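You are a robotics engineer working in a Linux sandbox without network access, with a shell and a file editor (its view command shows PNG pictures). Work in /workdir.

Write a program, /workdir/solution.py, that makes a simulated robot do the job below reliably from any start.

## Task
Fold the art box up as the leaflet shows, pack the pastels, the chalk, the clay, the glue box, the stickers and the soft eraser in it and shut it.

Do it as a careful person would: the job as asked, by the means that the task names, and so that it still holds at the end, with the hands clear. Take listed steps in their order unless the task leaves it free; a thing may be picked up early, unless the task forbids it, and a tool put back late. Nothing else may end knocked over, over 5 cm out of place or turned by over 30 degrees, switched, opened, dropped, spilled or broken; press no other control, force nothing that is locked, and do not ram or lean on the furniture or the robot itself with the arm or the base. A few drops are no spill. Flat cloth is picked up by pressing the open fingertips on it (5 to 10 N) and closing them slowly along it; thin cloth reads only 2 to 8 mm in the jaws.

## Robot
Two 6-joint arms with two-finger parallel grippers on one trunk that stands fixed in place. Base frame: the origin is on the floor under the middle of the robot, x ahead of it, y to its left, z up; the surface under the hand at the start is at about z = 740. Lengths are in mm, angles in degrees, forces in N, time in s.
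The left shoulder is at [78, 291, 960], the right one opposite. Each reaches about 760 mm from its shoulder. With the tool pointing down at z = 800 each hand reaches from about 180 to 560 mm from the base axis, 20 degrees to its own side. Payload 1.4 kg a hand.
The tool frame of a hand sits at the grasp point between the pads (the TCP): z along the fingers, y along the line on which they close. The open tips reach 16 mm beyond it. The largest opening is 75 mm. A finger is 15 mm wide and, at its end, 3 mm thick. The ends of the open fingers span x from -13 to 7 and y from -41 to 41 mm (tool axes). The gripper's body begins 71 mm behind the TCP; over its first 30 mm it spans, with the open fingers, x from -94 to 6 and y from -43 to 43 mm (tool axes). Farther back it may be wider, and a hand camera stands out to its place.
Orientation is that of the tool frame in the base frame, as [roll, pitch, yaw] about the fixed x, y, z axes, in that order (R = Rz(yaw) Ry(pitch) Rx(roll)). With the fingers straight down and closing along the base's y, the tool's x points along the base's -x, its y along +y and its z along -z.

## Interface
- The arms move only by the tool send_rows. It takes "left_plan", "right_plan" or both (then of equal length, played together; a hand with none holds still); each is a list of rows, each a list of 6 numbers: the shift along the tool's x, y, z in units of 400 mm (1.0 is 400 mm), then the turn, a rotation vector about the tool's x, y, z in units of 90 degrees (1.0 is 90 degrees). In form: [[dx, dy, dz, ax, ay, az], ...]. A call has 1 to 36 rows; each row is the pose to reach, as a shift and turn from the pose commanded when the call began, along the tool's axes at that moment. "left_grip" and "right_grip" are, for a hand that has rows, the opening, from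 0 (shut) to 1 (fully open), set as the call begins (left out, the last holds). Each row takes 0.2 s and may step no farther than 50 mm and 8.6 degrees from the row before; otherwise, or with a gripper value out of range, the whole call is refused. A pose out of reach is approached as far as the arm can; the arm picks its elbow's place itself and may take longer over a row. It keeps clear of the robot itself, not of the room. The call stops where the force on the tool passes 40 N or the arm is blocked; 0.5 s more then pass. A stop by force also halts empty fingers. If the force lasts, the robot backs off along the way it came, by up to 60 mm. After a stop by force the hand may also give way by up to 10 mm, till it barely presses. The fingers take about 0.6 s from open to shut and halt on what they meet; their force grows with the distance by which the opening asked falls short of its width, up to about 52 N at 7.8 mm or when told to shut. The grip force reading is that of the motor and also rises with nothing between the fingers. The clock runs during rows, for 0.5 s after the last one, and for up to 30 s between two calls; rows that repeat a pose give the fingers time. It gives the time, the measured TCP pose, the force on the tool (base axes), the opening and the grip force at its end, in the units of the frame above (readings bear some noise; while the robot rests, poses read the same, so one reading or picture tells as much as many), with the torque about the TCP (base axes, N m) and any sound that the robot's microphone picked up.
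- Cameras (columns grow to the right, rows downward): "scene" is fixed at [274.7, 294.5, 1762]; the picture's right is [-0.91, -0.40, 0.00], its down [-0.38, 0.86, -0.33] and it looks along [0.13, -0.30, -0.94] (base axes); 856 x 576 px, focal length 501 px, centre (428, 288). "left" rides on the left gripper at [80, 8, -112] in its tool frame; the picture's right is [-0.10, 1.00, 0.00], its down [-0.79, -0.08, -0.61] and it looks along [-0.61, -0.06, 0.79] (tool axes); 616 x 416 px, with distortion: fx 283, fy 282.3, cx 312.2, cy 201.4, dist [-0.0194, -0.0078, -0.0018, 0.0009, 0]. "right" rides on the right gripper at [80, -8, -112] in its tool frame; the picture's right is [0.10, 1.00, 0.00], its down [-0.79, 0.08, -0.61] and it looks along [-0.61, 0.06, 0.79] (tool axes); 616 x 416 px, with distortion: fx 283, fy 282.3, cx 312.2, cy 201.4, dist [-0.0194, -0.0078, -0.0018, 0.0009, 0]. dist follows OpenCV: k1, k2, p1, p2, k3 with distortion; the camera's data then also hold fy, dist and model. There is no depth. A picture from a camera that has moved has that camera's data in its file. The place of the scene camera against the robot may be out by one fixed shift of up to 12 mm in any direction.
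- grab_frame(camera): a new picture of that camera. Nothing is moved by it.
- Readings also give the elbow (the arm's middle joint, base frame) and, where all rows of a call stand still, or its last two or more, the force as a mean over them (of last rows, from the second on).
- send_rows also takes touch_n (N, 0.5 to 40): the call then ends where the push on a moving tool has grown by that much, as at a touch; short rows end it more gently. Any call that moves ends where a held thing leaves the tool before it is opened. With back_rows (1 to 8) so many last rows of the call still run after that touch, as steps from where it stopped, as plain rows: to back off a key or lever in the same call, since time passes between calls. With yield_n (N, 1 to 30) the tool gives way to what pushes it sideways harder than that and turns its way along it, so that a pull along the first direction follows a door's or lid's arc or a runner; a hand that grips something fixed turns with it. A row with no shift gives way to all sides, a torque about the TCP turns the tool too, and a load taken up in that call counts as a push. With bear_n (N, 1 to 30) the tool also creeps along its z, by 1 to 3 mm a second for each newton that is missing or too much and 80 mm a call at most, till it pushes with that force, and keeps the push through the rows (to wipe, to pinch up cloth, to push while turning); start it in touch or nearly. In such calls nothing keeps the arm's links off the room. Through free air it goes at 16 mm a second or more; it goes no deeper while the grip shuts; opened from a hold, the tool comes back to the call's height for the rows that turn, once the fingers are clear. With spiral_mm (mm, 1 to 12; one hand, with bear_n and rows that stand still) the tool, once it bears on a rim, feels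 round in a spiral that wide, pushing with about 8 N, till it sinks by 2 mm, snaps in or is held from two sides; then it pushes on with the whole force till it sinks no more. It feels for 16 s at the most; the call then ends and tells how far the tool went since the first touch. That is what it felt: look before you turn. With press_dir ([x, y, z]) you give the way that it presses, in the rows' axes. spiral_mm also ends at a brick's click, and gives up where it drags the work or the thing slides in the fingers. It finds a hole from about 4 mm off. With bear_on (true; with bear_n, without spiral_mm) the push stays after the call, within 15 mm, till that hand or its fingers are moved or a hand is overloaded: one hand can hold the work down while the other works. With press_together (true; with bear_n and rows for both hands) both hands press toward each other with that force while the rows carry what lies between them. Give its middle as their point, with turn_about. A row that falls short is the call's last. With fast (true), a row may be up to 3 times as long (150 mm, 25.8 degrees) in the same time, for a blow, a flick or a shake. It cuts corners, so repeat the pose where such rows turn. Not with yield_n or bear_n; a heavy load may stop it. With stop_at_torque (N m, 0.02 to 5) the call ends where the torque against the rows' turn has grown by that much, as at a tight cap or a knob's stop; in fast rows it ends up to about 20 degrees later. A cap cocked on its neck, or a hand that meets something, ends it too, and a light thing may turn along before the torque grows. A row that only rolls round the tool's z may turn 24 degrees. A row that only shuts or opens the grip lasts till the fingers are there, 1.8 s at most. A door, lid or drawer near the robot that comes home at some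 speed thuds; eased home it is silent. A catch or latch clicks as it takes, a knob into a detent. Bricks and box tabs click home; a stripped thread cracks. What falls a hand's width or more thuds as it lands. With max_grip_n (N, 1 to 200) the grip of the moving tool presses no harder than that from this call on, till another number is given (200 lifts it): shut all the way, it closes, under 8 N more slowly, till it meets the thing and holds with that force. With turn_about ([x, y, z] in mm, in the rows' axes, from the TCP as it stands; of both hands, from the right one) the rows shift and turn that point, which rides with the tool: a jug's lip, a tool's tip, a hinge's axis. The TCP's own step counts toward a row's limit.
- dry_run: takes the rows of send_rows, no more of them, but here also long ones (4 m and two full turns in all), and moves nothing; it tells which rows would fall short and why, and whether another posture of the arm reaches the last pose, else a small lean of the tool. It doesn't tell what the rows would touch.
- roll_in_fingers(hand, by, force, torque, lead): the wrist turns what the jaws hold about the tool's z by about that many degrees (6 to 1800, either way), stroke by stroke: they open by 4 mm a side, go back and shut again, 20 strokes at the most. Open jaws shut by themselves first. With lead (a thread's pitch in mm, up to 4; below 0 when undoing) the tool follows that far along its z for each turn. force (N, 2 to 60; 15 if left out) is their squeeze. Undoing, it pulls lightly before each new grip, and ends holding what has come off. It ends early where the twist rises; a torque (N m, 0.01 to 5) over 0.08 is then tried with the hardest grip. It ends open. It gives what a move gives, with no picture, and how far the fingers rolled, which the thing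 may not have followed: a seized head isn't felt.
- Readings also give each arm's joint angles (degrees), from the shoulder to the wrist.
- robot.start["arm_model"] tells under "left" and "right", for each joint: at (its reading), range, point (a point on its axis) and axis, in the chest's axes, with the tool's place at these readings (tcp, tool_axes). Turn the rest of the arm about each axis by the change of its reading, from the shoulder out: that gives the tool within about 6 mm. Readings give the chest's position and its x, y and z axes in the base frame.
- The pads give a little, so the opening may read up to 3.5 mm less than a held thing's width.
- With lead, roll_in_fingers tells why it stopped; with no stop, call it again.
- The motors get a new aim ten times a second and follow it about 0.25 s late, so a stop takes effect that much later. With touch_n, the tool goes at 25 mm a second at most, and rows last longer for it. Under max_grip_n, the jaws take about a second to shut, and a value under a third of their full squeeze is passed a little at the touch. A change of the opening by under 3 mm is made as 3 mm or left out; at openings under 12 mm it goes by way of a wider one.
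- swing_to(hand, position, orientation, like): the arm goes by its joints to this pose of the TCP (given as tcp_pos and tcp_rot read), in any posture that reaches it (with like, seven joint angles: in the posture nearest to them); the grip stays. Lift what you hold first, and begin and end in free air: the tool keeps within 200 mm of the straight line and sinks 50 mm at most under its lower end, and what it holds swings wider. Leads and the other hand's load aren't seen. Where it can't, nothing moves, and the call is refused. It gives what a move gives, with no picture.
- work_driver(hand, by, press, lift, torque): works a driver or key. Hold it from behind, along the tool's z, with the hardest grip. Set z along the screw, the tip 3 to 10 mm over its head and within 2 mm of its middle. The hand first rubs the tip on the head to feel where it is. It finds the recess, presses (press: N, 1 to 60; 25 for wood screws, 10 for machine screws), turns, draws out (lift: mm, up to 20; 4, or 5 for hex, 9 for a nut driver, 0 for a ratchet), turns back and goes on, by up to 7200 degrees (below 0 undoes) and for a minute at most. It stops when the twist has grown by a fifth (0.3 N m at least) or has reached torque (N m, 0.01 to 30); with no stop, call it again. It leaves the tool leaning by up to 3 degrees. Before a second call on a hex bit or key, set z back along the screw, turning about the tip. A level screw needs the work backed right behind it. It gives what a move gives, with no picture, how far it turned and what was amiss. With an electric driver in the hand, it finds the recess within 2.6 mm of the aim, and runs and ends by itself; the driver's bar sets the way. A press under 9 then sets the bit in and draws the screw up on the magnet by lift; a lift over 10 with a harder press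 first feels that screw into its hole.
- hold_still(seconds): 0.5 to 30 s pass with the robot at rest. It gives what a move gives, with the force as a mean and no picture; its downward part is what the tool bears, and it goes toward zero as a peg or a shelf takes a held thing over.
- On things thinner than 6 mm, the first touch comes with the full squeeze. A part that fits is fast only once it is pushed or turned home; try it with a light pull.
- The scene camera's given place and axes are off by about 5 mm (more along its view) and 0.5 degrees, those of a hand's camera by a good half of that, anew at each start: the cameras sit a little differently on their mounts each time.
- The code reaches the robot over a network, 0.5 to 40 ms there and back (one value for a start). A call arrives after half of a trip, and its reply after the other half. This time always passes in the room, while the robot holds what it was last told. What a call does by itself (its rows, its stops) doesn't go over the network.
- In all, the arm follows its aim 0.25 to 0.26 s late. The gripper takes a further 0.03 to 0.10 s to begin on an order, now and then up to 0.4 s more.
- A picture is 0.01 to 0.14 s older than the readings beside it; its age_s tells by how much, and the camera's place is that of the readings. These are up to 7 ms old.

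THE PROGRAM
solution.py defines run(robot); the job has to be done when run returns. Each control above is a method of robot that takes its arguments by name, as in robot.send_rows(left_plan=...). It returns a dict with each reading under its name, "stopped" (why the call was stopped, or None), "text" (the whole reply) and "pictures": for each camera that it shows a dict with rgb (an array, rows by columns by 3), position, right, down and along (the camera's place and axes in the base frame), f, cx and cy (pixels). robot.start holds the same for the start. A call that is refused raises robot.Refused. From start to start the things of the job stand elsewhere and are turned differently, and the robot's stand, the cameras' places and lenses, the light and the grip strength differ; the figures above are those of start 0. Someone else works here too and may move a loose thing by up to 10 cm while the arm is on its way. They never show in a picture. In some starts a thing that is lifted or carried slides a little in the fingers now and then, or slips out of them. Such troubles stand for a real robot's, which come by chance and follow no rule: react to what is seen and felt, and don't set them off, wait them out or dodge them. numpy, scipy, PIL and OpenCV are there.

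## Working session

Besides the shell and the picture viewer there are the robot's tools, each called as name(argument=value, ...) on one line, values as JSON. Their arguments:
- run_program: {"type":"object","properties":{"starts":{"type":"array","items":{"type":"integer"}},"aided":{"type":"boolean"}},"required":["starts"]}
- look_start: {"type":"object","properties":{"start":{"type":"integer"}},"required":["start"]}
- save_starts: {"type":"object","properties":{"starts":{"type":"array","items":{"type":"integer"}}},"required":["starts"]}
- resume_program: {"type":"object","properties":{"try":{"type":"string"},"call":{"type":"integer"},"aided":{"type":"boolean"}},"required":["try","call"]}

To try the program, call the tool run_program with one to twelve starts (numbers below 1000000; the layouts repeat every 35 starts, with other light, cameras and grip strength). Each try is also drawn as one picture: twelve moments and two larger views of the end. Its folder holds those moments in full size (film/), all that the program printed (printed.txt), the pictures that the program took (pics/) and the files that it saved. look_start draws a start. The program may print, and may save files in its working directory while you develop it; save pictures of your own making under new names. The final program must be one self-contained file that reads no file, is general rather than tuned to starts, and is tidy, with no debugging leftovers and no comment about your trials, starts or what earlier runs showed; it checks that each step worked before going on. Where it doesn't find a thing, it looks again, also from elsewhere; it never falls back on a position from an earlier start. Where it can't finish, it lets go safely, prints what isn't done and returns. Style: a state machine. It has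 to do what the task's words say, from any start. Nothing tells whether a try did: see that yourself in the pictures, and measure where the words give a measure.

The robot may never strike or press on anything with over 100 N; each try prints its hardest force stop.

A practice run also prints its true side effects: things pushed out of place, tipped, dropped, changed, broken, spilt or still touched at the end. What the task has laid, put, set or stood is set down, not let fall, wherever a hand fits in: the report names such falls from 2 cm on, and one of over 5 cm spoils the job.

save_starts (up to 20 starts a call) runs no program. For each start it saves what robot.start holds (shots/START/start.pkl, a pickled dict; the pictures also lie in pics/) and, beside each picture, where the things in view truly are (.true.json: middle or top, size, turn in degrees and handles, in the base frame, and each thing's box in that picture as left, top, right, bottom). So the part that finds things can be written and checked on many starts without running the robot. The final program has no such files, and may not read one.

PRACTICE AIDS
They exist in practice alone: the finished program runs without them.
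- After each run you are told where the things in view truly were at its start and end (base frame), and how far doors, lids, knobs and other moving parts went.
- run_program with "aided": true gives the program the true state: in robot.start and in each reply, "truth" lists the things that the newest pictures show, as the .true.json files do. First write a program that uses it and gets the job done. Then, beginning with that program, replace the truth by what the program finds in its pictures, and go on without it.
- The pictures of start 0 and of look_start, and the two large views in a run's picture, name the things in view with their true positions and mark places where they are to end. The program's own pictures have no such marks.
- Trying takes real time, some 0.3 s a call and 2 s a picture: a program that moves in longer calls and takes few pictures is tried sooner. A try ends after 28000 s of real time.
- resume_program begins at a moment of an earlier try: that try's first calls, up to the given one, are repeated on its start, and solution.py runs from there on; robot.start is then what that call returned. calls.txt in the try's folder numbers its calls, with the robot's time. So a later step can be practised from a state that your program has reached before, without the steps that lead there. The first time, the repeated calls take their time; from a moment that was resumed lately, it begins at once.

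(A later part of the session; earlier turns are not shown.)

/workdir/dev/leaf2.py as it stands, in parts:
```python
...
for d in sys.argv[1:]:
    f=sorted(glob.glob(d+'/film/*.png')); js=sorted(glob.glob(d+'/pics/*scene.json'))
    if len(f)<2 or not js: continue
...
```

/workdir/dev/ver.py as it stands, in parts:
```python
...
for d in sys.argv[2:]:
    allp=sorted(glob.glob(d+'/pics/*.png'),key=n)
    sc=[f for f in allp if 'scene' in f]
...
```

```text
truly, parts that move: art box left front ear turns from 90 (shut) to 0 (open) degrees: -0 at the start, -76.9 to 144.9 on the way, 89.6 at the end; art box left side turns from 90 (shut) to 0 (open) degrees: 0 at the start, 0 to 160.8 on the way, 89.7 at the end; art box front wall turns from 90 (shut) to 0 (open) degrees: -0 at the start, -0 to 90.5 on the way, 89.5 at the end; art box wall top turns from 90 (shut) to 0 (open) degrees: -0 at the start, -0 to 97.4 on the way, 87.9 at the end; art box inner wall turns from 90 (shut) to 0 (open) degrees: -0 at the start, -0 to 119.7 on the way, 91.3 at the end; art box left back ear turns from 90 (shut) to 0 (open) degrees: 0 at the start, -76.8 to 172 on the way, 89.5 at the end; art box back wall turns from 90 (shut) to 0 (open) degrees: -0 at the start, -0.4 to 90.5 on the way, 87.7 at the end; art box right front ear turns from 90 (shut) to 0 (open) degrees: -0 at the start, -72.5 to 145.8 on the way, 89.6 at the end
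The box is folded up, packed and shut.

start 3066: the program ran to its end; ended at 1022 s after 543 calls; force stops 0; side effects: none; picture: runs/109_start3066/film.png
truly, at the start (base frame, mm): art box middle [521.0, -101.0, 741.0], turned 13.0 degrees; pastels middle [505.0, 368.0, 748.0], turned 43.0 degrees; art box inside top [520.0, -100.0, 743.0], turned 13.0 degrees; chalk middle [744.0, 279.0, 750.0], turned 37.0 degrees; clay middle [345.0, 253.0, 749.0], turned 27.0 degrees; glue box middle [631.0, -330.0, 750.0], turned -28.0 degrees; stickers middle [392.0, -435.0, 750.0], turned 151.0 degrees; soft eraser middle [316.0, -442.0, 748.0], turned 58.0 degrees; art box left side middle [396.0, -131.0, 741.0], turned to 0.0 degrees (shut 90.0, open 0.0); art box left back ear middle [370.0, -22.0, 741.0], turned to 0.0 degrees (shut 90.0, open 0.0); art box left front ear middle [423.0, -241.0, 741.0], turned to -0.0 degrees (shut 90.0, open 0.0); art box lid flap middle [445.0, 215.0, 741.0], turned to 0.0 degrees (shut 90.0, open 0.0); art box left lid wing middle [354.0, 90.0, 741.0], turned to 0.0 degrees (shut 90.0, open 0.0); art box back wall middle [494.0, 9.0, 741.0], turned to -0.0 degrees (shut 90.0, open 0.0); art box front wall middle [547.0, -211.0, 741.0], turned to -0.0 degrees (shut 90.0, open 0.0); art box wall top middle [554.0, -240.0, 741.0], turned to -0.0 degrees (shut 90.0, open 0.0)
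truly, at the end (base frame, mm): art box wall top middle [391.0, -119.0, 795.0], turned to 89.4 degrees (shut 90.0, open 0.0); art box front wall middle [392.0, -122.0, 768.0], turned to 89.5 degrees (shut 90.0, open 0.0); art box inner wall middle [390.0, -115.0, 769.0], turned to 89.9 degrees (shut 90.0, open 0.0); art box lid flap middle [389.0, -111.0, 768.0], turned to 85.8 degrees (shut 90.0, open 0.0); art box left side middle [276.0, -55.0, 768.0], turned to 89.7 degrees (shut 90.0, open 0.0); art box left lid wing middle [279.0, -50.0, 771.0], turned to 88.1 degrees (shut 90.0, open 0.0); art box back wall middle [360.0, 49.0, 768.0], turned to 87.7 degrees (shut 90.0, open 0.0); art box lid middle [374.0, -30.0, 792.0], turned to 94.0 degrees (shut 90.0, open 0.0); art box right side middle [476.0, -18.0, 768.0], turned to 89.7 degrees (shut 90.0, open 0.0)
truly, parts that move: art box left side turns from 90 (shut) to 0 (open) degrees: 0 at the start, 0 to 161.1 on the way, 89.7 at the end; art box left back ear turns from 90 (shut) to 0 (open) degrees: 0 at the start, -78.1 to 172 on the way, 89.5 at the end; art box left front ear turns from 90 (shut) to 0 (open) degrees: -0 at the start, -78.1 to 144.9 on the way, 89.6 at the end; art box lid flap turns from 90 (shut) to 0 (open) degrees: 0 at the start, 0 to 149.2 on the way, 85.8 at the end; art box left lid wing turns from 90 (shut) to 0 (open) degrees: 0 at the start, -0.1 to 150.1 on the way, 88.1 at the end; art box back wall turns from 90 (shut) to 0 (open) degrees: -0 at the start, -0.5 to 90.5 on the way, 87.7 at the end; art box front wall turns from 90 (shut) to 0 (open) degrees: -0 at the start, -0 to 90.5 on the way, 89.5 at the end; art box wall top turns from 90 (shut) to 0 (open) degrees: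 -0 at the start, -0 to 97.1 on the way, 89.4 at the end
The box is folded up, packed and shut.

start 3067: the program ran to its end; ended at 1023 s after 543 calls; force stops 0; side effects: none; picture: runs/109_start3067/film.png
truly, at the start (base frame, mm): art box middle [367.0, -99.0, 741.0], turned 20.0 degrees; pastels middle [367.0, 368.0, 748.0], turned 18.0 degrees; art box inside top [366.0, -98.0, 743.0], turned 20.0 degrees; chalk middle [525.0, 301.0, 750.0], turned 177.0 degrees; clay middle [529.0, 175.0, 749.0], turned -174.0 degrees; glue box middle [310.0, -465.0, 750.0], turned 67.0 degrees; stickers middle [540.0, -366.0, 750.0], turned 8.0 degrees; soft eraser middle [444.0, -350.0, 748.0], turned -148.0 degrees; art box left front ear middle [285.0, -249.0, 741.0], turned to -0.0 degrees (shut 90.0, open 0.0); art box wall top middle [416.0, -234.0, 741.0], turned to -0.0 degrees (shut 90.0, open 0.0); art box inner wall middle [426.0, -261.0, 741.0], turned to -0.0 degrees (shut 90.0, open 0.0); art box front wall middle [406.0, -206.0, 741.0], turned to -0.0 degrees (shut 90.0, open 0.0); art box left side middle [246.0, -144.0, 741.0], turned to 0.0 degrees (shut 90.0, open 0.0); art box right front ear middle [526.0, -161.0, 741.0], turned to -0.0 degrees (shut 90.0, open 0.0); art box right side middle [487.0, -55.0, 741.0], turned to 0.0 degrees (shut 90.0, open 0.0); art box left back ear middle [208.0, -38.0, 741.0], turned to 0.0 degrees (shut 90.0, open 0.0)
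truly, at the end (base frame, mm): art box wall top middle [384.0, -118.0, 795.0], turned to 88.5 degrees (shut 90.0, open 0.0); art box front wall middle [384.0, -121.0, 768.0], turned to 89.5 degrees (shut 90.0, open 0.0); art box inner wall middle [383.0, -114.0, 769.0], turned to 90.7 degrees (shut 90.0, open 0.0); art box lid flap middle [382.0, -110.0, 767.0], turned to 85.5 degrees (shut 90.0, open 0.0); art box back wall middle [356.0, 51.0, 768.0], turned to 87.7 degrees (shut 90.0, open 0.0); art box left side middle [270.0, -52.0, 768.0], turned to 89.8 degrees (shut 90.0, open 0.0); art box left lid wing middle [273.0, -47.0, 771.0], turned to 88.1 degrees (shut 90.0, open 0.0); art box lid middle [369.0, -29.0, 792.0], turned to 94.3 degrees (shut 90.0, open 0.0); art box right lid wing middle [466.0, -15.0, 771.0], turned to 88.1 degrees (shut 90.0, open 0.0); art box right side middle [470.0, -19.0, 768.0], turned to 89.7 degrees (shut 90.0, open 0.0)
truly, parts that move: art box left front ear turns from 90 (shut) to 0 (open) degrees: -0 at the start, -77.6 to 144.8 on the way, 89.6 at the end; art box wall top turns from 90 (shut) to 0 (open) degrees: -0 at the start, -0 to 97.4 on the way, 88.5 at the end; art box inner wall turns from 90 (shut) to 0 (open) degrees: -0 at the start, -0 to 120.1 on the way, 90.7 at the end; art box front wall turns from 90 (shut) to 0 (open) degrees: -0 at the start, -0 to 90.5 on the way, 89.5 at the end; art box left side turns from 90 (shut) to 0 (open) degrees: 0 at the start, 0 to 161 on the way, 89.8 at the end; art box right front ear turns from 90 (shut) to 0 (open) degrees: -0 at the start, -70.5 to 145.8 on the way, 89.6 at the end; art box right side turns from 90 (shut) to 0 (open) degrees: 0 at the start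, 0 to 159.8 on the way, 89.7 at the end; art box left back ear turns from 90 (shut) to 0 (open) degrees: 0 at the start, -77.6 to 172 on the way, 89.5 at the end
back_ears: a move fell short
The box is folded up, packed and shut.

start 3068: the program ran to its end; ended at 966 s after 510 calls; force stops 0; side effects: none; picture: runs/109_start3068/film.png
truly, at the start (base frame, mm): art box middle [450.0, -146.0, 741.0], turned -5.0 degrees; pastels middle [320.0, 320.0, 748.0], turned -11.0 degrees; art box inside top [450.0, -145.0, 743.0], turned -5.0 degrees; chalk middle [648.0, 294.0, 750.0], turned 113.0 degrees; clay middle [432.0, 372.0, 749.0], turned 135.0 degrees; glue box middle [484.0, -450.0, 750.0], turned 136.0 degrees; stickers middle [621.0, -453.0, 750.0], turned 59.0 degrees; soft eraser middle [311.0, -321.0, 748.0], turned 119.0 degrees; art box left side middle [322.0, -136.0, 741.0], turned to 0.0 degrees (shut 90.0, open 0.0); art box left front ear middle [313.0, -248.0, 741.0], turned to -0.0 degrees (shut 90.0, open 0.0); art box left lid wing middle [351.0, 87.0, 741.0], turned to 0.0 degrees (shut 90.0, open 0.0); art box left back ear middle [331.0, -24.0, 741.0], turned to 0.0 degrees (shut 90.0, open 0.0); art box front wall middle [440.0, -259.0, 741.0], turned to -0.0 degrees (shut 90.0, open 0.0); art box wall top middle [438.0, -289.0, 741.0], turned to -0.0 degrees (shut 90.0, open 0.0); art box back wall middle [459.0, -34.0, 741.0], turned to -0.0 degrees (shut 90.0, open 0.0); art box inner wall middle [436.0, -318.0, 741.0], turned to -0.0 degrees (shut 90.0, open 0.0)
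truly, at the end (base frame, mm): art box wall top middle [412.0, -141.0, 795.0], turned to 86.8 degrees (shut 90.0, open 0.0); art box front wall middle [412.0, -144.0, 768.0], turned to 89.5 degrees (shut 90.0, open 0.0); art box inner wall middle [411.0, -137.0, 769.0], turned to 92.4 degrees (shut 90.0, open 0.0); art box lid flap middle [410.0, -132.0, 766.0], turned to 85.4 degrees (shut 90.0, open 0.0); art box left side middle [298.0, -75.0, 768.0], turned to 89.7 degrees (shut 90.0, open 0.0); art box left lid wing middle [301.0, -70.0, 770.0], turned to 88.1 degrees (shut 90.0, open 0.0); art box lid middle [397.0, -51.0, 791.0], turned to 94.4 degrees (shut 90.0, open 0.0); art box back wall middle [383.0, 28.0, 768.0], turned to 87.9 degrees (shut 90.0, open 0.0); art box right lid wing middle [493.0, -38.0, 770.0], turned to 88.2 degrees (shut 90.0, open 0.0); art box right side middle [498.0, -41.0, 768.0], turned to 89.7 degrees (shut 90.0, open 0.0)
truly, parts that move: art box left side turns from 90 (shut) to 0 (open) degrees: 0 at the start, 0 to 161.2 on the way, 89.7 at the end; art box left front ear turns from 90 (shut) to 0 (open) degrees: -0 at the start, -78.5 to 144.7 on the way, 89.6 at the end; art box left lid wing turns from 90 (shut) to 0 (open) degrees: 0 at the start, -0.2 to 149.1 on the way, 88.1 at the end; art box left back ear turns from 90 (shut) to 0 (open) degrees: 0 at the start, -78.5 to 172 on the way, 89.7 at the end; art box front wall turns from 90 (shut) to 0 (open) degrees: -0 at the start, -0 to 90.5 on the way, 89.5 at the end; art box wall top turns from 90 (shut) to 0 (open) degrees: -0 at the start, -0 to 94.6 on the way, 86.8 at the end; art box back wall turns from 90 (shut) to 0 (open) degrees: -0 at the start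, -2 to 90.5 on the way, 87.9 at the end; art box inner wall turns from 90 (shut) to 0 (open) degrees: -0 at the start, -0 to 120.5 on the way, 92.4 at the end
The box is folded up, packed and shut.

start 3069: the program ran to its end; ended at 963 s after 527 calls; force stops 0; side effects: none; picture: runs/109_start3069/film.png
truly, at the start (base frame, mm): art box middle [503.0, -173.0, 741.0], turned -14.0 degrees; pastels middle [449.0, 272.0, 748.0], turned -171.0 degrees; art box inside top [504.0, -171.0, 743.0], turned -14.0 degrees; chalk middle [554.0, 245.0, 750.0], turned 90.0 degrees; clay middle [717.0, 295.0, 749.0], turned -135.0 degrees; glue box middle [444.0, -465.0, 750.0], turned -29.0 degrees; stickers middle [687.0, -364.0, 750.0], turned -137.0 degrees; soft eraser middle [741.0, -478.0, 748.0], turned 114.0 degrees; art box left front ear middle [352.0, -252.0, 741.0], turned to -0.0 degrees (shut 90.0, open 0.0); art box left side middle [379.0, -143.0, 741.0], turned to 0.0 degrees (shut 90.0, open 0.0); art box front wall middle [477.0, -283.0, 741.0], turned to -0.0 degrees (shut 90.0, open 0.0); art box wall top middle [470.0, -312.0, 741.0], turned to -0.0 degrees (shut 90.0, open 0.0); art box inner wall middle [463.0, -340.0, 741.0], turned to -0.0 degrees (shut 90.0, open 0.0); art box left back ear middle [405.0, -33.0, 741.0], turned to 0.0 degrees (shut 90.0, open 0.0); art box back wall middle [530.0, -63.0, 741.0], turned to -0.0 degrees (shut 90.0, open 0.0); art box right front ear middle [601.0, -312.0, 741.0], turned to -0.0 degrees (shut 90.0, open 0.0)
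truly, at the end (base frame, mm): art box inside top [447.0, -38.0, 743.0], turned 10.0 degrees; art box wall top middle [462.0, -122.0, 795.0], turned to 88.1 degrees (shut 90.0, open 0.0); art box front wall middle [463.0, -126.0, 768.0], turned to 89.5 degrees (shut 90.0, open 0.0); art box inner wall middle [461.0, -119.0, 769.0], turned to 91.1 degrees (shut 90.0, open 0.0); art box lid flap middle [461.0, -114.0, 766.0], turned to 85.2 degrees (shut 90.0, open 0.0); art box left side middle [347.0, -58.0, 768.0], turned to 89.7 degrees (shut 90.0, open 0.0); art box left lid wing middle [350.0, -53.0, 770.0], turned to 88.1 degrees (shut 90.0, open 0.0); art box back wall middle [432.0, 46.0, 768.0], turned to 87.7 degrees (shut 90.0, open 0.0); art box lid middle [446.0, -33.0, 791.0], turned to 94.5 degrees (shut 90.0, open 0.0); art box right lid wing middle [543.0, -19.0, 770.0], turned to 88.2 degrees (shut 90.0, open 0.0); art box right side middle [548.0, -22.0, 768.0], turned to 89.7 degrees (shut 90.0, open 0.0)
truly, parts that move: art box left front ear turns from 90 (shut) to 0 (open) degrees: -0 at the start, -78.1 to 145 on the way, 89.6 at the end; art box left side turns from 90 (shut) to 0 (open) degrees: 0 at the start, -2.3 to 161.1 on the way, 89.7 at the end; art box front wall turns from 90 (shut) to 0 (open) degrees: -0 at the start, -0 to 90.5 on the way, 89.5 at the end; art box wall top turns from 90 (shut) to 0 (open) degrees: -0 at the start, -0 to 97.2 on the way, 88.1 at the end; art box inner wall turns from 90 (shut) to 0 (open) degrees: -0 at the start, -0 to 120.7 on the way, 91.1 at the end; art box left back ear turns from 90 (shut) to 0 (open) degrees: 0 at the start, -78 to 172 on the way, 89.5 at the end; art box back wall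 turns from 90 (shut) to 0 (open) degrees: -0 at the start, -2 to 90.5 on the way, 87.7 at the end; art box right front ear turns from 90 (shut) to 0 (open) degrees: -0 at the start, -67.8 to 145.2 on the way, 89.6 at the end
The box is folded up, packed and shut.

start 3070: the program ran to its end; ended at 964 s after 525 calls; force stops 0; side effects: none; picture: runs/109_start3070/film.png
truly, at the start (base frame, mm): art box middle [461.0, -111.0, 741.0], turned 0.0 degrees; pastels middle [312.0, 308.0, 748.0], turned 93.0 degrees; art box inside top [461.0, -110.0, 743.0], turned 0.0 degrees; chalk middle [594.0, 296.0, 750.0], turned -97.0 degrees; clay middle [423.0, 337.0, 749.0], turned -167.0 degrees; glue box middle [413.0, -396.0, 750.0], turned 1.0 degrees; stickers middle [310.0, -307.0, 750.0], turned -9.0 degrees; soft eraser middle [554.0, -418.0, 748.0], turned -25.0 degrees; art box left lid wing middle [345.0, 114.0, 741.0], turned to 0.0 degrees (shut 90.0, open 0.0); art box left front ear middle [332.0, -223.0, 741.0], turned to -0.0 degrees (shut 90.0, open 0.0); art box wall top middle [460.0, -255.0, 741.0], turned to -0.0 degrees (shut 90.0, open 0.0); art box front wall middle [460.0, -225.0, 741.0], turned to -0.0 degrees (shut 90.0, open 0.0); art box left back ear middle [334.0, 2.0, 741.0], turned to 0.0 degrees (shut 90.0, open 0.0); art box inner wall middle [460.0, -284.0, 741.0], turned to -0.0 degrees (shut 90.0, open 0.0); art box left side middle [333.0, -110.0, 741.0], turned to 0.0 degrees (shut 90.0, open 0.0); art box lid middle [463.0, 110.0, 741.0], turned to 0.0 degrees (shut 90.0, open 0.0)
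truly, at the end (base frame, mm): art box wall top middle [413.0, -117.0, 795.0], turned to 90.0 degrees (shut 90.0, open 0.0); art box front wall middle [413.0, -120.0, 768.0], turned to 89.5 degrees (shut 90.0, open 0.0); art box inner wall middle [412.0, -113.0, 768.0], turned to 89.2 degrees (shut 90.0, open 0.0); art box lid flap middle [411.0, -109.0, 767.0], turned to 85.8 degrees (shut 90.0, open 0.0); art box left side middle [299.0, -51.0, 768.0], turned to 89.7 degrees (shut 90.0, open 0.0); art box back wall middle [385.0, 52.0, 768.0], turned to 87.8 degrees (shut 90.0, open 0.0); art box left lid wing middle [303.0, -46.0, 771.0], turned to 90.4 degrees (shut 90.0, open 0.0); art box lid middle [398.0, -28.0, 792.0], turned to 94.0 degrees (shut 90.0, open 0.0); art box right lid wing middle [493.0, -15.0, 771.0], turned to 91.7 degrees (shut 90.0, open 0.0); art box right side middle [499.0, -18.0, 768.0], turned to 89.7 degrees (shut 90.0, open 0.0)
truly, parts that move: art box left lid wing turns from 90 (shut) to 0 (open) degrees: 0 at the start, -0.2 to 153.8 on the way, 90.4 at the end; art box left front ear turns from 90 (shut) to 0 (open) degrees: -0 at the start, -78.3 to 145 on the way, 89.6 at the end; art box wall top turns from 90 (shut) to 0 (open) degrees: -0 at the start, -0 to 97.4 on the way, 90 at the end; art box front wall turns from 90 (shut) to 0 (open) degrees: -0 at the start, -0 to 90.5 on the way, 89.5 at the end; art box left back ear turns from 90 (shut) to 0 (open) degrees: 0 at the start, -78.2 to 172 on the way, 89.9 at the end; art box inner wall turns from 90 (shut) to 0 (open) degrees: -0 at the start, -0 to 120.7 on the way, 89.2 at the end; art box left side turns from 90 (shut) to 0 (open) degrees: 0 at the start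, -0.1 to 161.2 on the way, 89.7 at the end; art box lid turns from 90 (shut) to 0 (open) degrees: 0 at the start, -0.9 to 94.6 on the way, 94 at the end
The box is folded up, packed and shut.
```

```bash
cd /workdir; cmp solution.py bak/solution_109.py && echo same; python3 dev/leaf2.py runs/109_start*; cat > dev/ver2.py <<'E'
"""ver2.py out.png rundir... : per try the last hand picture of the contents and the end, three tries a row"""
import sys,glob,numpy as np,cv2
n=lambda f:int(f.split('/')[-1].split('_')[0])
cells=[]
for d in sys.argv[2:]:
    allp=sorted(glob.glob(d+'/pics/*.png'),key=n); sc=[f for f in allp if 'scene' in f]
    k=max(n(b) for a,b in zip(sc,sc[1:]) if n(b)-n(a)==1)
    hand=[f for f in allp if k-3<=n(f)<=k+2 and 'scene' not in f]
    a=cv2.resize(cv2.imread(hand[0])[:300,130:490],(264,220),interpolation=cv2.INTER_AREA)
    b=cv2.resize(cv2.imread(sorted(glob.glob(d+'/film/*.png'))[-1])[:,80:560],(264,220),interpolation=cv2.INTER_AREA)
    c=np.hstack([a,b]); cv2.putText(c,d[-4:],(4,20),0,0.7,(0,0,255),2); cells.append(c)
while len(cells)%3: cells.append(cells[0]*0)
cv2.imwrite(sys.argv[1],np.vstack([np.hstack(cells[i:i+3]) for i in range(0,len(cells),3)]))
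E
python3 dev/ver2.py /tmp/w109.png runs/109_start*
```

```text
same
12 tries; 1 moved
109_start3065 L20 7/10
```

View /tmp/w109.png

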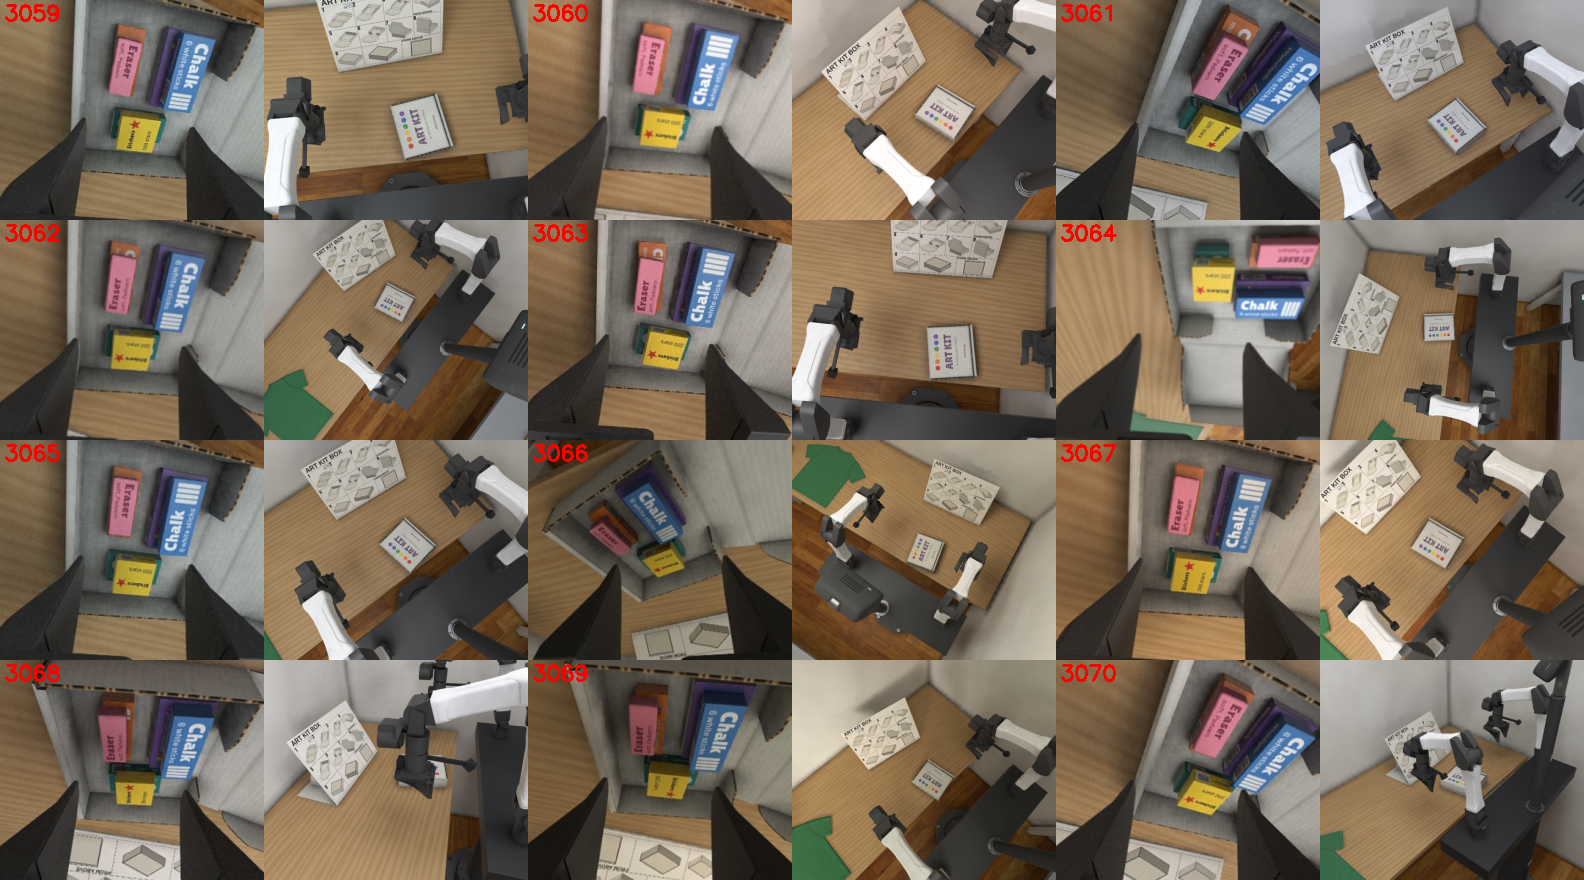

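run_program(starts=[3071,3072,3073,3074,3075,3076,3077,3078,3079,3080,3081,3082])

```text
start 3071: the program ran to its end; ended at 896 s after 475 calls; force stops 0; side effects: none; picture: runs/110_start3071/film.png
truly, at the start (base frame, mm): art box middle [413.0, -97.0, 741.0], turned 5.0 degrees; pastels middle [298.0, 365.0, 748.0], turned 45.0 degrees; art box inside top [413.0, -96.0, 743.0], turned 5.0 degrees; chalk middle [516.0, 477.0, 750.0], turned 159.0 degrees; clay middle [406.0, 323.0, 749.0], turned -13.0 degrees; glue box middle [300.0, -426.0, 750.0], turned -148.0 degrees; stickers middle [551.0, -339.0, 750.0], turned -114.0 degrees; soft eraser middle [462.0, -436.0, 748.0], turned 178.0 degrees; art box left side middle [286.0, -108.0, 741.0], turned to 0.0 degrees (shut 90.0, open 0.0); art box left front ear middle [295.0, -220.0, 741.0], turned to -0.0 degrees (shut 90.0, open 0.0); art box left lid wing middle [277.0, 116.0, 741.0], turned to 0.0 degrees (shut 90.0, open 0.0); art box lid middle [394.0, 123.0, 741.0], turned to 0.0 degrees (shut 90.0, open 0.0); art box left back ear middle [276.0, 4.0, 741.0], turned to 0.0 degrees (shut 90.0, open 0.0); art box back wall middle [404.0, 15.0, 741.0], turned to -0.0 degrees (shut 90.0, open 0.0); art box front wall middle [423.0, -210.0, 741.0], turned to -0.0 degrees (shut 90.0, open 0.0); art box lid flap middle [385.0, 226.0, 741.0], turned to 0.0 degrees (shut 90.0, open 0.0)
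truly, at the end (base frame, mm): art box inside top [373.0, -60.0, 743.0], turned 11.0 degrees; art box wall top middle [388.0, -144.0, 795.0], turned to 88.7 degrees (shut 90.0, open 0.0); art box front wall middle [389.0, -147.0, 768.0], turned to 89.5 degrees (shut 90.0, open 0.0); art box inner wall middle [388.0, -140.0, 769.0], turned to 90.6 degrees (shut 90.0, open 0.0); art box lid flap middle [387.0, -136.0, 766.0], turned to 85.2 degrees (shut 90.0, open 0.0); art box left side middle [273.0, -81.0, 768.0], turned to 89.7 degrees (shut 90.0, open 0.0); art box left lid wing middle [276.0, -76.0, 770.0], turned to 88.1 degrees (shut 90.0, open 0.0); art box lid middle [371.0, -55.0, 791.0], turned to 94.6 degrees (shut 90.0, open 0.0); art box back wall middle [356.0, 24.0, 768.0], turned to 87.7 degrees (shut 90.0, open 0.0); art box right lid wing middle [468.0, -39.0, 770.0], turned to 88.1 degrees (shut 90.0, open 0.0); art box right side middle [473.0, -43.0, 768.0], turned to 89.7 degrees (shut 90.0, open 0.0)
truly, parts that move: art box left side turns from 90 (shut) to 0 (open) degrees: 0 at the start, 0 to 160.8 on the way, 89.7 at the end; art box left front ear turns from 90 (shut) to 0 (open) degrees: -0 at the start, -77.2 to 145.8 on the way, 89.6 at the end; art box left lid wing turns from 90 (shut) to 0 (open) degrees: 0 at the start, -0.2 to 149.5 on the way, 88.1 at the end; art box lid turns from 90 (shut) to 0 (open) degrees: 0 at the start, -0.8 to 94.6 on the way, 94.6 at the end; art box left back ear turns from 90 (shut) to 0 (open) degrees: 0 at the start, -77.1 to 172 on the way, 89.5 at the end; art box back wall turns from 90 (shut) to 0 (open) degrees: -0 at the start, -2 to 90.5 on the way, 87.7 at the end; art box front wall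 turns from 90 (shut) to 0 (open) degrees: -0 at the start, -0 to 90.5 on the way, 89.5 at the end; art box lid flap turns from 90 (shut) to 0 (open) degrees: 0 at the start, -6.7 to 149 on the way, 85.2 at the end
The box is folded up, packed and shut.

start 3072: the program ran to its end; ended at 961 s after 534 calls; force stops 0; side effects: none; picture: runs/110_start3072/film.png
truly, at the start (base frame, mm): art box middle [442.0, -141.0, 741.0], turned -20.0 degrees; pastels middle [545.0, 348.0, 748.0], turned -53.0 degrees; art box inside top [442.0, -140.0, 743.0], turned -20.0 degrees; chalk middle [389.0, 285.0, 750.0], turned -9.0 degrees; clay middle [651.0, 312.0, 749.0], turned -124.0 degrees; glue box middle [338.0, -437.0, 750.0], turned -50.0 degrees; stickers middle [428.0, -464.0, 750.0], turned 69.0 degrees; soft eraser middle [694.0, -342.0, 748.0], turned -116.0 degrees; art box left front ear middle [283.0, -204.0, 741.0], turned to -0.0 degrees (shut 90.0, open 0.0); art box front wall middle [403.0, -248.0, 741.0], turned to -0.0 degrees (shut 90.0, open 0.0); art box wall top middle [393.0, -276.0, 741.0], turned to -0.0 degrees (shut 90.0, open 0.0); art box left side middle [321.0, -98.0, 741.0], turned to 0.0 degrees (shut 90.0, open 0.0); art box inner wall middle [383.0, -304.0, 741.0], turned to -0.0 degrees (shut 90.0, open 0.0); art box right front ear middle [524.0, -291.0, 741.0], turned to -0.0 degrees (shut 90.0, open 0.0); art box left back ear middle [360.0, 8.0, 741.0], turned to 0.0 degrees (shut 90.0, open 0.0); art box back wall middle [480.0, -35.0, 741.0], turned to -0.0 degrees (shut 90.0, open 0.0)
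truly, at the end (base frame, mm): art box wall top middle [385.0, -121.0, 795.0], turned to 82.6 degrees (shut 90.0, open 0.0); art box front wall middle [386.0, -124.0, 768.0], turned to 89.5 degrees (shut 90.0, open 0.0); art box inner wall middle [385.0, -117.0, 769.0], turned to 96.6 degrees (shut 90.0, open 0.0); art box lid flap middle [384.0, -113.0, 766.0], turned to 85.2 degrees (shut 90.0, open 0.0); art box back wall middle [357.0, 48.0, 768.0], turned to 87.7 degrees (shut 90.0, open 0.0); art box left side middle [271.0, -55.0, 768.0], turned to 89.8 degrees (shut 90.0, open 0.0); art box left lid wing middle [274.0, -50.0, 770.0], turned to 88.2 degrees (shut 90.0, open 0.0); art box lid middle [370.0, -31.0, 791.0], turned to 94.6 degrees (shut 90.0, open 0.0); art box right lid wing middle [467.0, -18.0, 770.0], turned to 88.3 degrees (shut 90.0, open 0.0); art box right side middle [472.0, -22.0, 768.0], turned to 89.7 degrees (shut 90.0, open 0.0)
truly, parts that move: art box left front ear turns from 90 (shut) to 0 (open) degrees: -0 at the start, -77.3 to 144.7 on the way, 89.6 at the end; art box front wall turns from 90 (shut) to 0 (open) degrees: -0 at the start, -0 to 90.5 on the way, 89.5 at the end; art box wall top turns from 90 (shut) to 0 (open) degrees: -0 at the start, -0 to 91.4 on the way, 82.6 at the end; art box left side turns from 90 (shut) to 0 (open) degrees: 0 at the start, 0 to 160.9 on the way, 89.8 at the end; art box inner wall turns from 90 (shut) to 0 (open) degrees: -0 at the start, -0 to 120.4 on the way, 96.6 at the end; art box right front ear turns from 90 (shut) to 0 (open) degrees: -0 at the start, -55.3 to 145 on the way, 89.6 at the end; art box left back ear turns from 90 (shut) to 0 (open) degrees: 0 at the start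, -77.2 to 172 on the way, 89.5 at the end; art box back wall turns from 90 (shut) to 0 (open) degrees: -0 at the start, -0.8 to 90.5 on the way, 87.7 at the end
pack: an arm was stopped in row 7 (left hand): the held thing left the tool; the commanded pose is now the measured one
The box is folded up, packed and shut.

start 3073: the program ran to its end; ended at 954 s after 529 calls; force stops 0; side effects: none; picture: runs/110_start3073/film.png
truly, at the start (base frame, mm): art box middle [542.0, -69.0, 741.0], turned 32.0 degrees; pastels middle [424.0, 344.0, 748.0], turned -80.0 degrees; art box inside top [541.0, -68.0, 743.0], turned 32.0 degrees; chalk middle [527.0, 341.0, 750.0], turned 152.0 degrees; clay middle [458.0, 469.0, 749.0], turned 108.0 degrees; glue box middle [368.0, -396.0, 750.0], turned 78.0 degrees; stickers middle [523.0, -392.0, 750.0], turned 49.0 degrees; soft eraser middle [474.0, -297.0, 748.0], turned 11.0 degrees; art box lid flap middle [372.0, 207.0, 741.0], turned to 0.0 degrees (shut 90.0, open 0.0); art box lid middle [426.0, 119.0, 741.0], turned to 0.0 degrees (shut 90.0, open 0.0); art box left lid wing middle [324.0, 60.0, 741.0], turned to 0.0 degrees (shut 90.0, open 0.0); art box right lid wing middle [524.0, 184.0, 741.0], turned to 0.0 degrees (shut 90.0, open 0.0); art box back wall middle [483.0, 27.0, 741.0], turned to -0.0 degrees (shut 90.0, open 0.0); art box left back ear middle [374.0, -41.0, 741.0], turned to 0.0 degrees (shut 90.0, open 0.0); art box left side middle [433.0, -136.0, 741.0], turned to 0.0 degrees (shut 90.0, open 0.0); art box right back ear middle [592.0, 94.0, 741.0], turned to 0.0 degrees (shut 90.0, open 0.0)
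truly, at the end (base frame, mm): art box middle [397.0, -65.0, 741.0], turned 9.0 degrees; art box wall top middle [411.0, -147.0, 795.0], turned to 90.0 degrees (shut 90.0, open 0.0); art box front wall middle [411.0, -150.0, 768.0], turned to 89.5 degrees (shut 90.0, open 0.0); art box inner wall middle [410.0, -143.0, 768.0], turned to 89.3 degrees (shut 90.0, open 0.0); art box lid flap middle [409.0, -139.0, 768.0], turned to 86.1 degrees (shut 90.0, open 0.0); art box left side middle [297.0, -81.0, 768.0], turned to 89.7 degrees (shut 90.0, open 0.0); art box left lid wing middle [301.0, -76.0, 772.0], turned to 90.8 degrees (shut 90.0, open 0.0); art box lid middle [396.0, -58.0, 793.0], turned to 93.7 degrees (shut 90.0, open 0.0); art box back wall middle [383.0, 22.0, 768.0], turned to 87.7 degrees (shut 90.0, open 0.0); art box right side middle [498.0, -48.0, 768.0], turned to 89.7 degrees (shut 90.0, open 0.0)
truly, parts that move: art box lid flap turns from 90 (shut) to 0 (open) degrees: 0 at the start, -0.7 to 149 on the way, 86.1 at the end; art box lid turns from 90 (shut) to 0 (open) degrees: 0 at the start, -1 to 94.5 on the way, 93.7 at the end; art box left lid wing turns from 90 (shut) to 0 (open) degrees: 0 at the start, 0 to 154.8 on the way, 90.8 at the end; art box right lid wing turns from 90 (shut) to 0 (open) degrees: 0 at the start, -0.1 to 150.8 on the way, 88.7 at the end; art box back wall turns from 90 (shut) to 0 (open) degrees: -0 at the start, -2.1 to 90.5 on the way, 87.7 at the end; art box left back ear turns from 90 (shut) to 0 (open) degrees: 0 at the start, -76.9 to 172 on the way, 89.5 at the end; art box left side turns from 90 (shut) to 0 (open) degrees: 0 at the start, 0 to 160.8 on the way, 89.7 at the end; art box right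 back ear turns from 90 (shut) to 0 (open) degrees: 0 at the start, -50.2 to 172 on the way, 90.1 at the end
The box is folded up, packed and shut.

start 3074: the program ran to its end; ended at 894 s after 502 calls; force stops 0; side effects: none; picture: runs/110_start3074/film.png
truly, at the start (base frame, mm): art box middle [463.0, -37.0, 741.0], turned 22.0 degrees; pastels middle [392.0, 411.0, 748.0], turned 6.0 degrees; art box inside top [463.0, -36.0, 743.0], turned 22.0 degrees; chalk middle [503.0, 341.0, 750.0], turned 148.0 degrees; clay middle [614.0, 285.0, 749.0], turned 37.0 degrees; glue box middle [420.0, -359.0, 750.0], turned -107.0 degrees; stickers middle [533.0, -353.0, 750.0], turned 56.0 degrees; soft eraser middle [644.0, -244.0, 748.0], turned -68.0 degrees; art box left side middle [344.0, -85.0, 741.0], turned to 0.0 degrees (shut 90.0, open 0.0); art box left front ear middle [387.0, -190.0, 741.0], turned to -0.0 degrees (shut 90.0, open 0.0); art box left back ear middle [302.0, 19.0, 741.0], turned to 0.0 degrees (shut 90.0, open 0.0); art box left lid wing middle [270.0, 127.0, 741.0], turned to 0.0 degrees (shut 90.0, open 0.0); art box lid middle [380.0, 168.0, 741.0], turned to -0.0 degrees (shut 90.0, open 0.0); art box back wall middle [421.0, 68.0, 741.0], turned to -0.0 degrees (shut 90.0, open 0.0); art box front wall middle [506.0, -142.0, 741.0], turned to -0.0 degrees (shut 90.0, open 0.0); art box lid flap middle [341.0, 264.0, 741.0], turned to 0.0 degrees (shut 90.0, open 0.0)
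truly, at the end (base frame, mm): art box middle [401.0, -36.0, 741.0], turned 9.0 degrees; art box wall top middle [414.0, -118.0, 795.0], turned to 89.8 degrees (shut 90.0, open 0.0); art box front wall middle [415.0, -122.0, 768.0], turned to 89.5 degrees (shut 90.0, open 0.0); art box inner wall middle [414.0, -114.0, 768.0], turned to 89.4 degrees (shut 90.0, open 0.0); art box lid flap middle [413.0, -110.0, 769.0], turned to 86.2 degrees (shut 90.0, open 0.0); art box left side middle [301.0, -52.0, 768.0], turned to 89.7 degrees (shut 90.0, open 0.0); art box left lid wing middle [304.0, -47.0, 772.0], turned to 88.1 degrees (shut 90.0, open 0.0); art box back wall middle [387.0, 51.0, 768.0], turned to 87.7 degrees (shut 90.0, open 0.0); art box lid middle [400.0, -29.0, 793.0], turned to 93.6 degrees (shut 90.0, open 0.0); art box right lid wing middle [496.0, -16.0, 772.0], turned to 91.5 degrees (shut 90.0, open 0.0); art box right side middle [501.0, -20.0, 768.0], turned to 89.7 degrees (shut 90.0, open 0.0)
truly, parts that move: art box left side turns from 90 (shut) to 0 (open) degrees: 0 at the start, -1.1 to 160.9 on the way, 89.7 at the end; art box left front ear turns from 90 (shut) to 0 (open) degrees: -0 at the start, -77.5 to 145 on the way, 89.6 at the end; art box left back ear turns from 90 (shut) to 0 (open) degrees: 0 at the start, -77.5 to 172 on the way, 89.6 at the end; art box left lid wing turns from 90 (shut) to 0 (open) degrees: 0 at the start, 0 to 150 on the way, 88.1 at the end; art box lid turns from 90 (shut) to 0 (open) degrees: -0 at the start, -1.1 to 94.5 on the way, 93.6 at the end; art box back wall turns from 90 (shut) to 0 (open) degrees: -0 at the start, -2 to 90.5 on the way, 87.7 at the end; art box front wall turns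 from 90 (shut) to 0 (open) degrees: -0 at the start, -0 to 90.5 on the way, 89.5 at the end; art box lid flap turns from 90 (shut) to 0 (open) degrees: 0 at the start, -1.3 to 148.7 on the way, 86.2 at the end
pack: an arm was stopped in row 5 (right hand): the held thing left the tool; the commanded pose is now the measured one
The box is folded up, packed and shut.

start 3075: the program ran to its end; ended at 1019 s after 590 calls; force stops 0; side effects: none; picture: runs/110_start3075/film.png
truly, at the start (base frame, mm): art box middle [480.0, 93.0, 741.0], turned 180.0 degrees; pastels middle [323.0, 320.0, 748.0], turned 72.0 degrees; art box inside top [480.0, 91.0, 743.0], turned 180.0 degrees; chalk middle [426.0, 375.0, 750.0], turned -2.0 degrees; clay middle [690.0, 363.0, 749.0], turned -121.0 degrees; glue box middle [331.0, -416.0, 750.0], turned 100.0 degrees; stickers middle [627.0, -324.0, 750.0], turned 29.0 degrees; soft eraser middle [475.0, -385.0, 748.0], turned -62.0 degrees; art box inner wall middle [480.0, 265.0, 741.0], turned to -0.0 degrees (shut 90.0, open 0.0); art box lid flap middle [479.0, -232.0, 741.0], turned to 0.0 degrees (shut 90.0, open 0.0); art box right front ear middle [352.0, 206.0, 741.0], turned to -0.0 degrees (shut 90.0, open 0.0); art box wall top middle [480.0, 236.0, 741.0], turned to -0.0 degrees (shut 90.0, open 0.0); art box right lid wing middle [361.0, -132.0, 741.0], turned to 0.0 degrees (shut 90.0, open 0.0); art box front wall middle [480.0, 206.0, 741.0], turned to -0.0 degrees (shut 90.0, open 0.0)
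truly, at the end (base frame, mm): art box middle [374.0, 34.0, 741.0], turned 170.0 degrees; art box wall top middle [389.0, 116.0, 795.0], turned to 89.8 degrees (shut 90.0, open 0.0); art box front wall middle [390.0, 120.0, 768.0], turned to 89.5 degrees (shut 90.0, open 0.0); art box inner wall middle [388.0, 113.0, 768.0], turned to 89.4 degrees (shut 90.0, open 0.0); art box back wall middle [359.0, -52.0, 768.0], turned to 87.7 degrees (shut 90.0, open 0.0); art box right side middle [274.0, 52.0, 768.0], turned to 90.2 degrees (shut 90.0, open 0.0); art box right lid wing middle [277.0, 47.0, 770.0], turned to 88.1 degrees (shut 90.0, open 0.0); art box lid middle [373.0, 27.0, 791.0], turned to 94.6 degrees (shut 90.0, open 0.0); art box right back ear middle [288.0, -35.0, 768.0], turned to 89.5 degrees (shut 90.0, open 0.0); art box left side middle [474.0, 16.0, 768.0], turned to 89.7 degrees (shut 90.0, open 0.0)
truly, parts that move: art box inner wall turns from 90 (shut) to 0 (open) degrees: -0 at the start, -0 to 119.9 on the way, 89.4 at the end; art box lid flap turns from 90 (shut) to 0 (open) degrees: 0 at the start, -1.2 to 148.3 on the way, 85.2 at the end; art box right front ear turns from 90 (shut) to 0 (open) degrees: -0 at the start, -77.8 to 145.4 on the way, 89.6 at the end; art box wall top turns from 90 (shut) to 0 (open) degrees: -0 at the start, -0 to 96.4 on the way, 89.8 at the end; art box right lid wing turns from 90 (shut) to 0 (open) degrees: 0 at the start, 0 to 149.2 on the way, 88.1 at the end; art box front wall turns from 90 (shut) to 0 (open) degrees: -0 at the start, -0 to 90.5 on the way, 89.5 at the end; art box right side turns from 90 (shut) to 0 (open) degrees: 0 at the start, 0 to 161 on the way, 90.2 at the end; art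 box right back ear turns from 90 (shut) to 0 (open) degrees: 0 at the start, -77.8 to 172 on the way, 89.5 at the end
pack: the clay is not to be seen
The box is folded up, packed and shut.

start 3076: the program ran to its end; ended at 913 s after 503 calls; force stops 0; side effects: none; picture: runs/110_start3076/film.png
truly, at the start (base frame, mm): art box middle [499.0, -80.0, 741.0], turned -20.0 degrees; pastels middle [372.0, 261.0, 748.0], turned 56.0 degrees; art box inside top [500.0, -78.0, 743.0], turned -20.0 degrees; chalk middle [472.0, 391.0, 750.0], turned 72.0 degrees; clay middle [684.0, 344.0, 749.0], turned 87.0 degrees; glue box middle [371.0, -305.0, 750.0], turned -22.0 degrees; stickers middle [537.0, -365.0, 750.0], turned -28.0 degrees; soft eraser middle [463.0, -440.0, 748.0], turned -165.0 degrees; art box left front ear middle [340.0, -142.0, 741.0], turned to -0.0 degrees (shut 90.0, open 0.0); art box left side middle [379.0, -36.0, 741.0], turned to 0.0 degrees (shut 90.0, open 0.0); art box front wall middle [460.0, -186.0, 741.0], turned to -0.0 degrees (shut 90.0, open 0.0); art box wall top middle [450.0, -214.0, 741.0], turned to -0.0 degrees (shut 90.0, open 0.0); art box inner wall middle [440.0, -242.0, 741.0], turned to -0.0 degrees (shut 90.0, open 0.0); art box left back ear middle [417.0, 70.0, 741.0], turned to 0.0 degrees (shut 90.0, open 0.0); art box back wall middle [538.0, 27.0, 741.0], turned to -0.0 degrees (shut 90.0, open 0.0); art box right front ear middle [581.0, -229.0, 741.0], turned to -0.0 degrees (shut 90.0, open 0.0)
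truly, at the end (base frame, mm): art box wall top middle [413.0, -118.0, 795.0], turned to 88.7 degrees (shut 90.0, open 0.0); art box front wall middle [414.0, -121.0, 768.0], turned to 89.5 degrees (shut 90.0, open 0.0); art box inner wall middle [413.0, -114.0, 769.0], turned to 90.5 degrees (shut 90.0, open 0.0); art box lid flap middle [412.0, -110.0, 766.0], turned to 85.3 degrees (shut 90.0, open 0.0); art box left side middle [299.0, -53.0, 768.0], turned to 89.7 degrees (shut 90.0, open 0.0); art box left lid wing middle [303.0, -48.0, 771.0], turned to 91.1 degrees (shut 90.0, open 0.0); art box back wall middle [384.0, 51.0, 768.0], turned to 87.7 degrees (shut 90.0, open 0.0); art box lid middle [398.0, -29.0, 791.0], turned to 94.5 degrees (shut 90.0, open 0.0); art box right lid wing middle [494.0, -14.0, 771.0], turned to 88.3 degrees (shut 90.0, open 0.0); art box right side middle [499.0, -18.0, 768.0], turned to 89.7 degrees (shut 90.0, open 0.0)
truly, parts that move: art box left front ear turns from 90 (shut) to 0 (open) degrees: -0 at the start, -77.5 to 145.1 on the way, 89.6 at the end; art box left side turns from 90 (shut) to 0 (open) degrees: 0 at the start, 0 to 160.9 on the way, 89.7 at the end; art box front wall turns from 90 (shut) to 0 (open) degrees: -0 at the start, -0 to 90.5 on the way, 89.5 at the end; art box wall top turns from 90 (shut) to 0 (open) degrees: -0 at the start, -0 to 97.3 on the way, 88.7 at the end; art box inner wall turns from 90 (shut) to 0 (open) degrees: -0 at the start, -0 to 120.2 on the way, 90.5 at the end; art box left back ear turns from 90 (shut) to 0 (open) degrees: 0 at the start, -77.5 to 172 on the way, 89.5 at the end; art box back wall turns from 90 (shut) to 0 (open) degrees: -0 at the start, -0.2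 to 90.5 on the way, 87.7 at the end; art box right front ear turns from 90 (shut) to 0 (open) degrees: -0 at the start, -74.2 to 145.5 on the way, 89.6 at the end
The box is folded up, packed and shut.

start 3077: the program ran to its end; ended at 984 s after 527 calls; force stops 0; side effects: none; picture: runs/110_start3077/film.png
truly, at the start (base frame, mm): art box middle [430.0, 37.0, 741.0], turned 26.0 degrees; pastels middle [371.0, 458.0, 748.0], turned 115.0 degrees; art box inside top [430.0, 39.0, 743.0], turned 26.0 degrees; chalk middle [594.0, 517.0, 750.0], turned 32.0 degrees; clay middle [584.0, 346.0, 749.0], turned -151.0 degrees; glue box middle [372.0, -308.0, 750.0], turned -78.0 degrees; stickers middle [313.0, -214.0, 750.0], turned 101.0 degrees; soft eraser middle [454.0, -322.0, 748.0], turned 64.0 degrees; art box left side middle [315.0, -18.0, 741.0], turned to 0.0 degrees (shut 90.0, open 0.0); art box left front ear middle [364.0, -120.0, 741.0], turned to -0.0 degrees (shut 90.0, open 0.0); art box front wall middle [479.0, -65.0, 741.0], turned to -0.0 degrees (shut 90.0, open 0.0); art box left back ear middle [266.0, 83.0, 741.0], turned to 0.0 degrees (shut 90.0, open 0.0); art box wall top middle [492.0, -92.0, 741.0], turned to -0.0 degrees (shut 90.0, open 0.0); art box inner wall middle [505.0, -118.0, 741.0], turned to -0.0 degrees (shut 90.0, open 0.0); art box lid flap middle [290.0, 330.0, 741.0], turned to 0.0 degrees (shut 90.0, open 0.0); art box back wall middle [381.0, 139.0, 741.0], turned to -0.0 degrees (shut 90.0, open 0.0)
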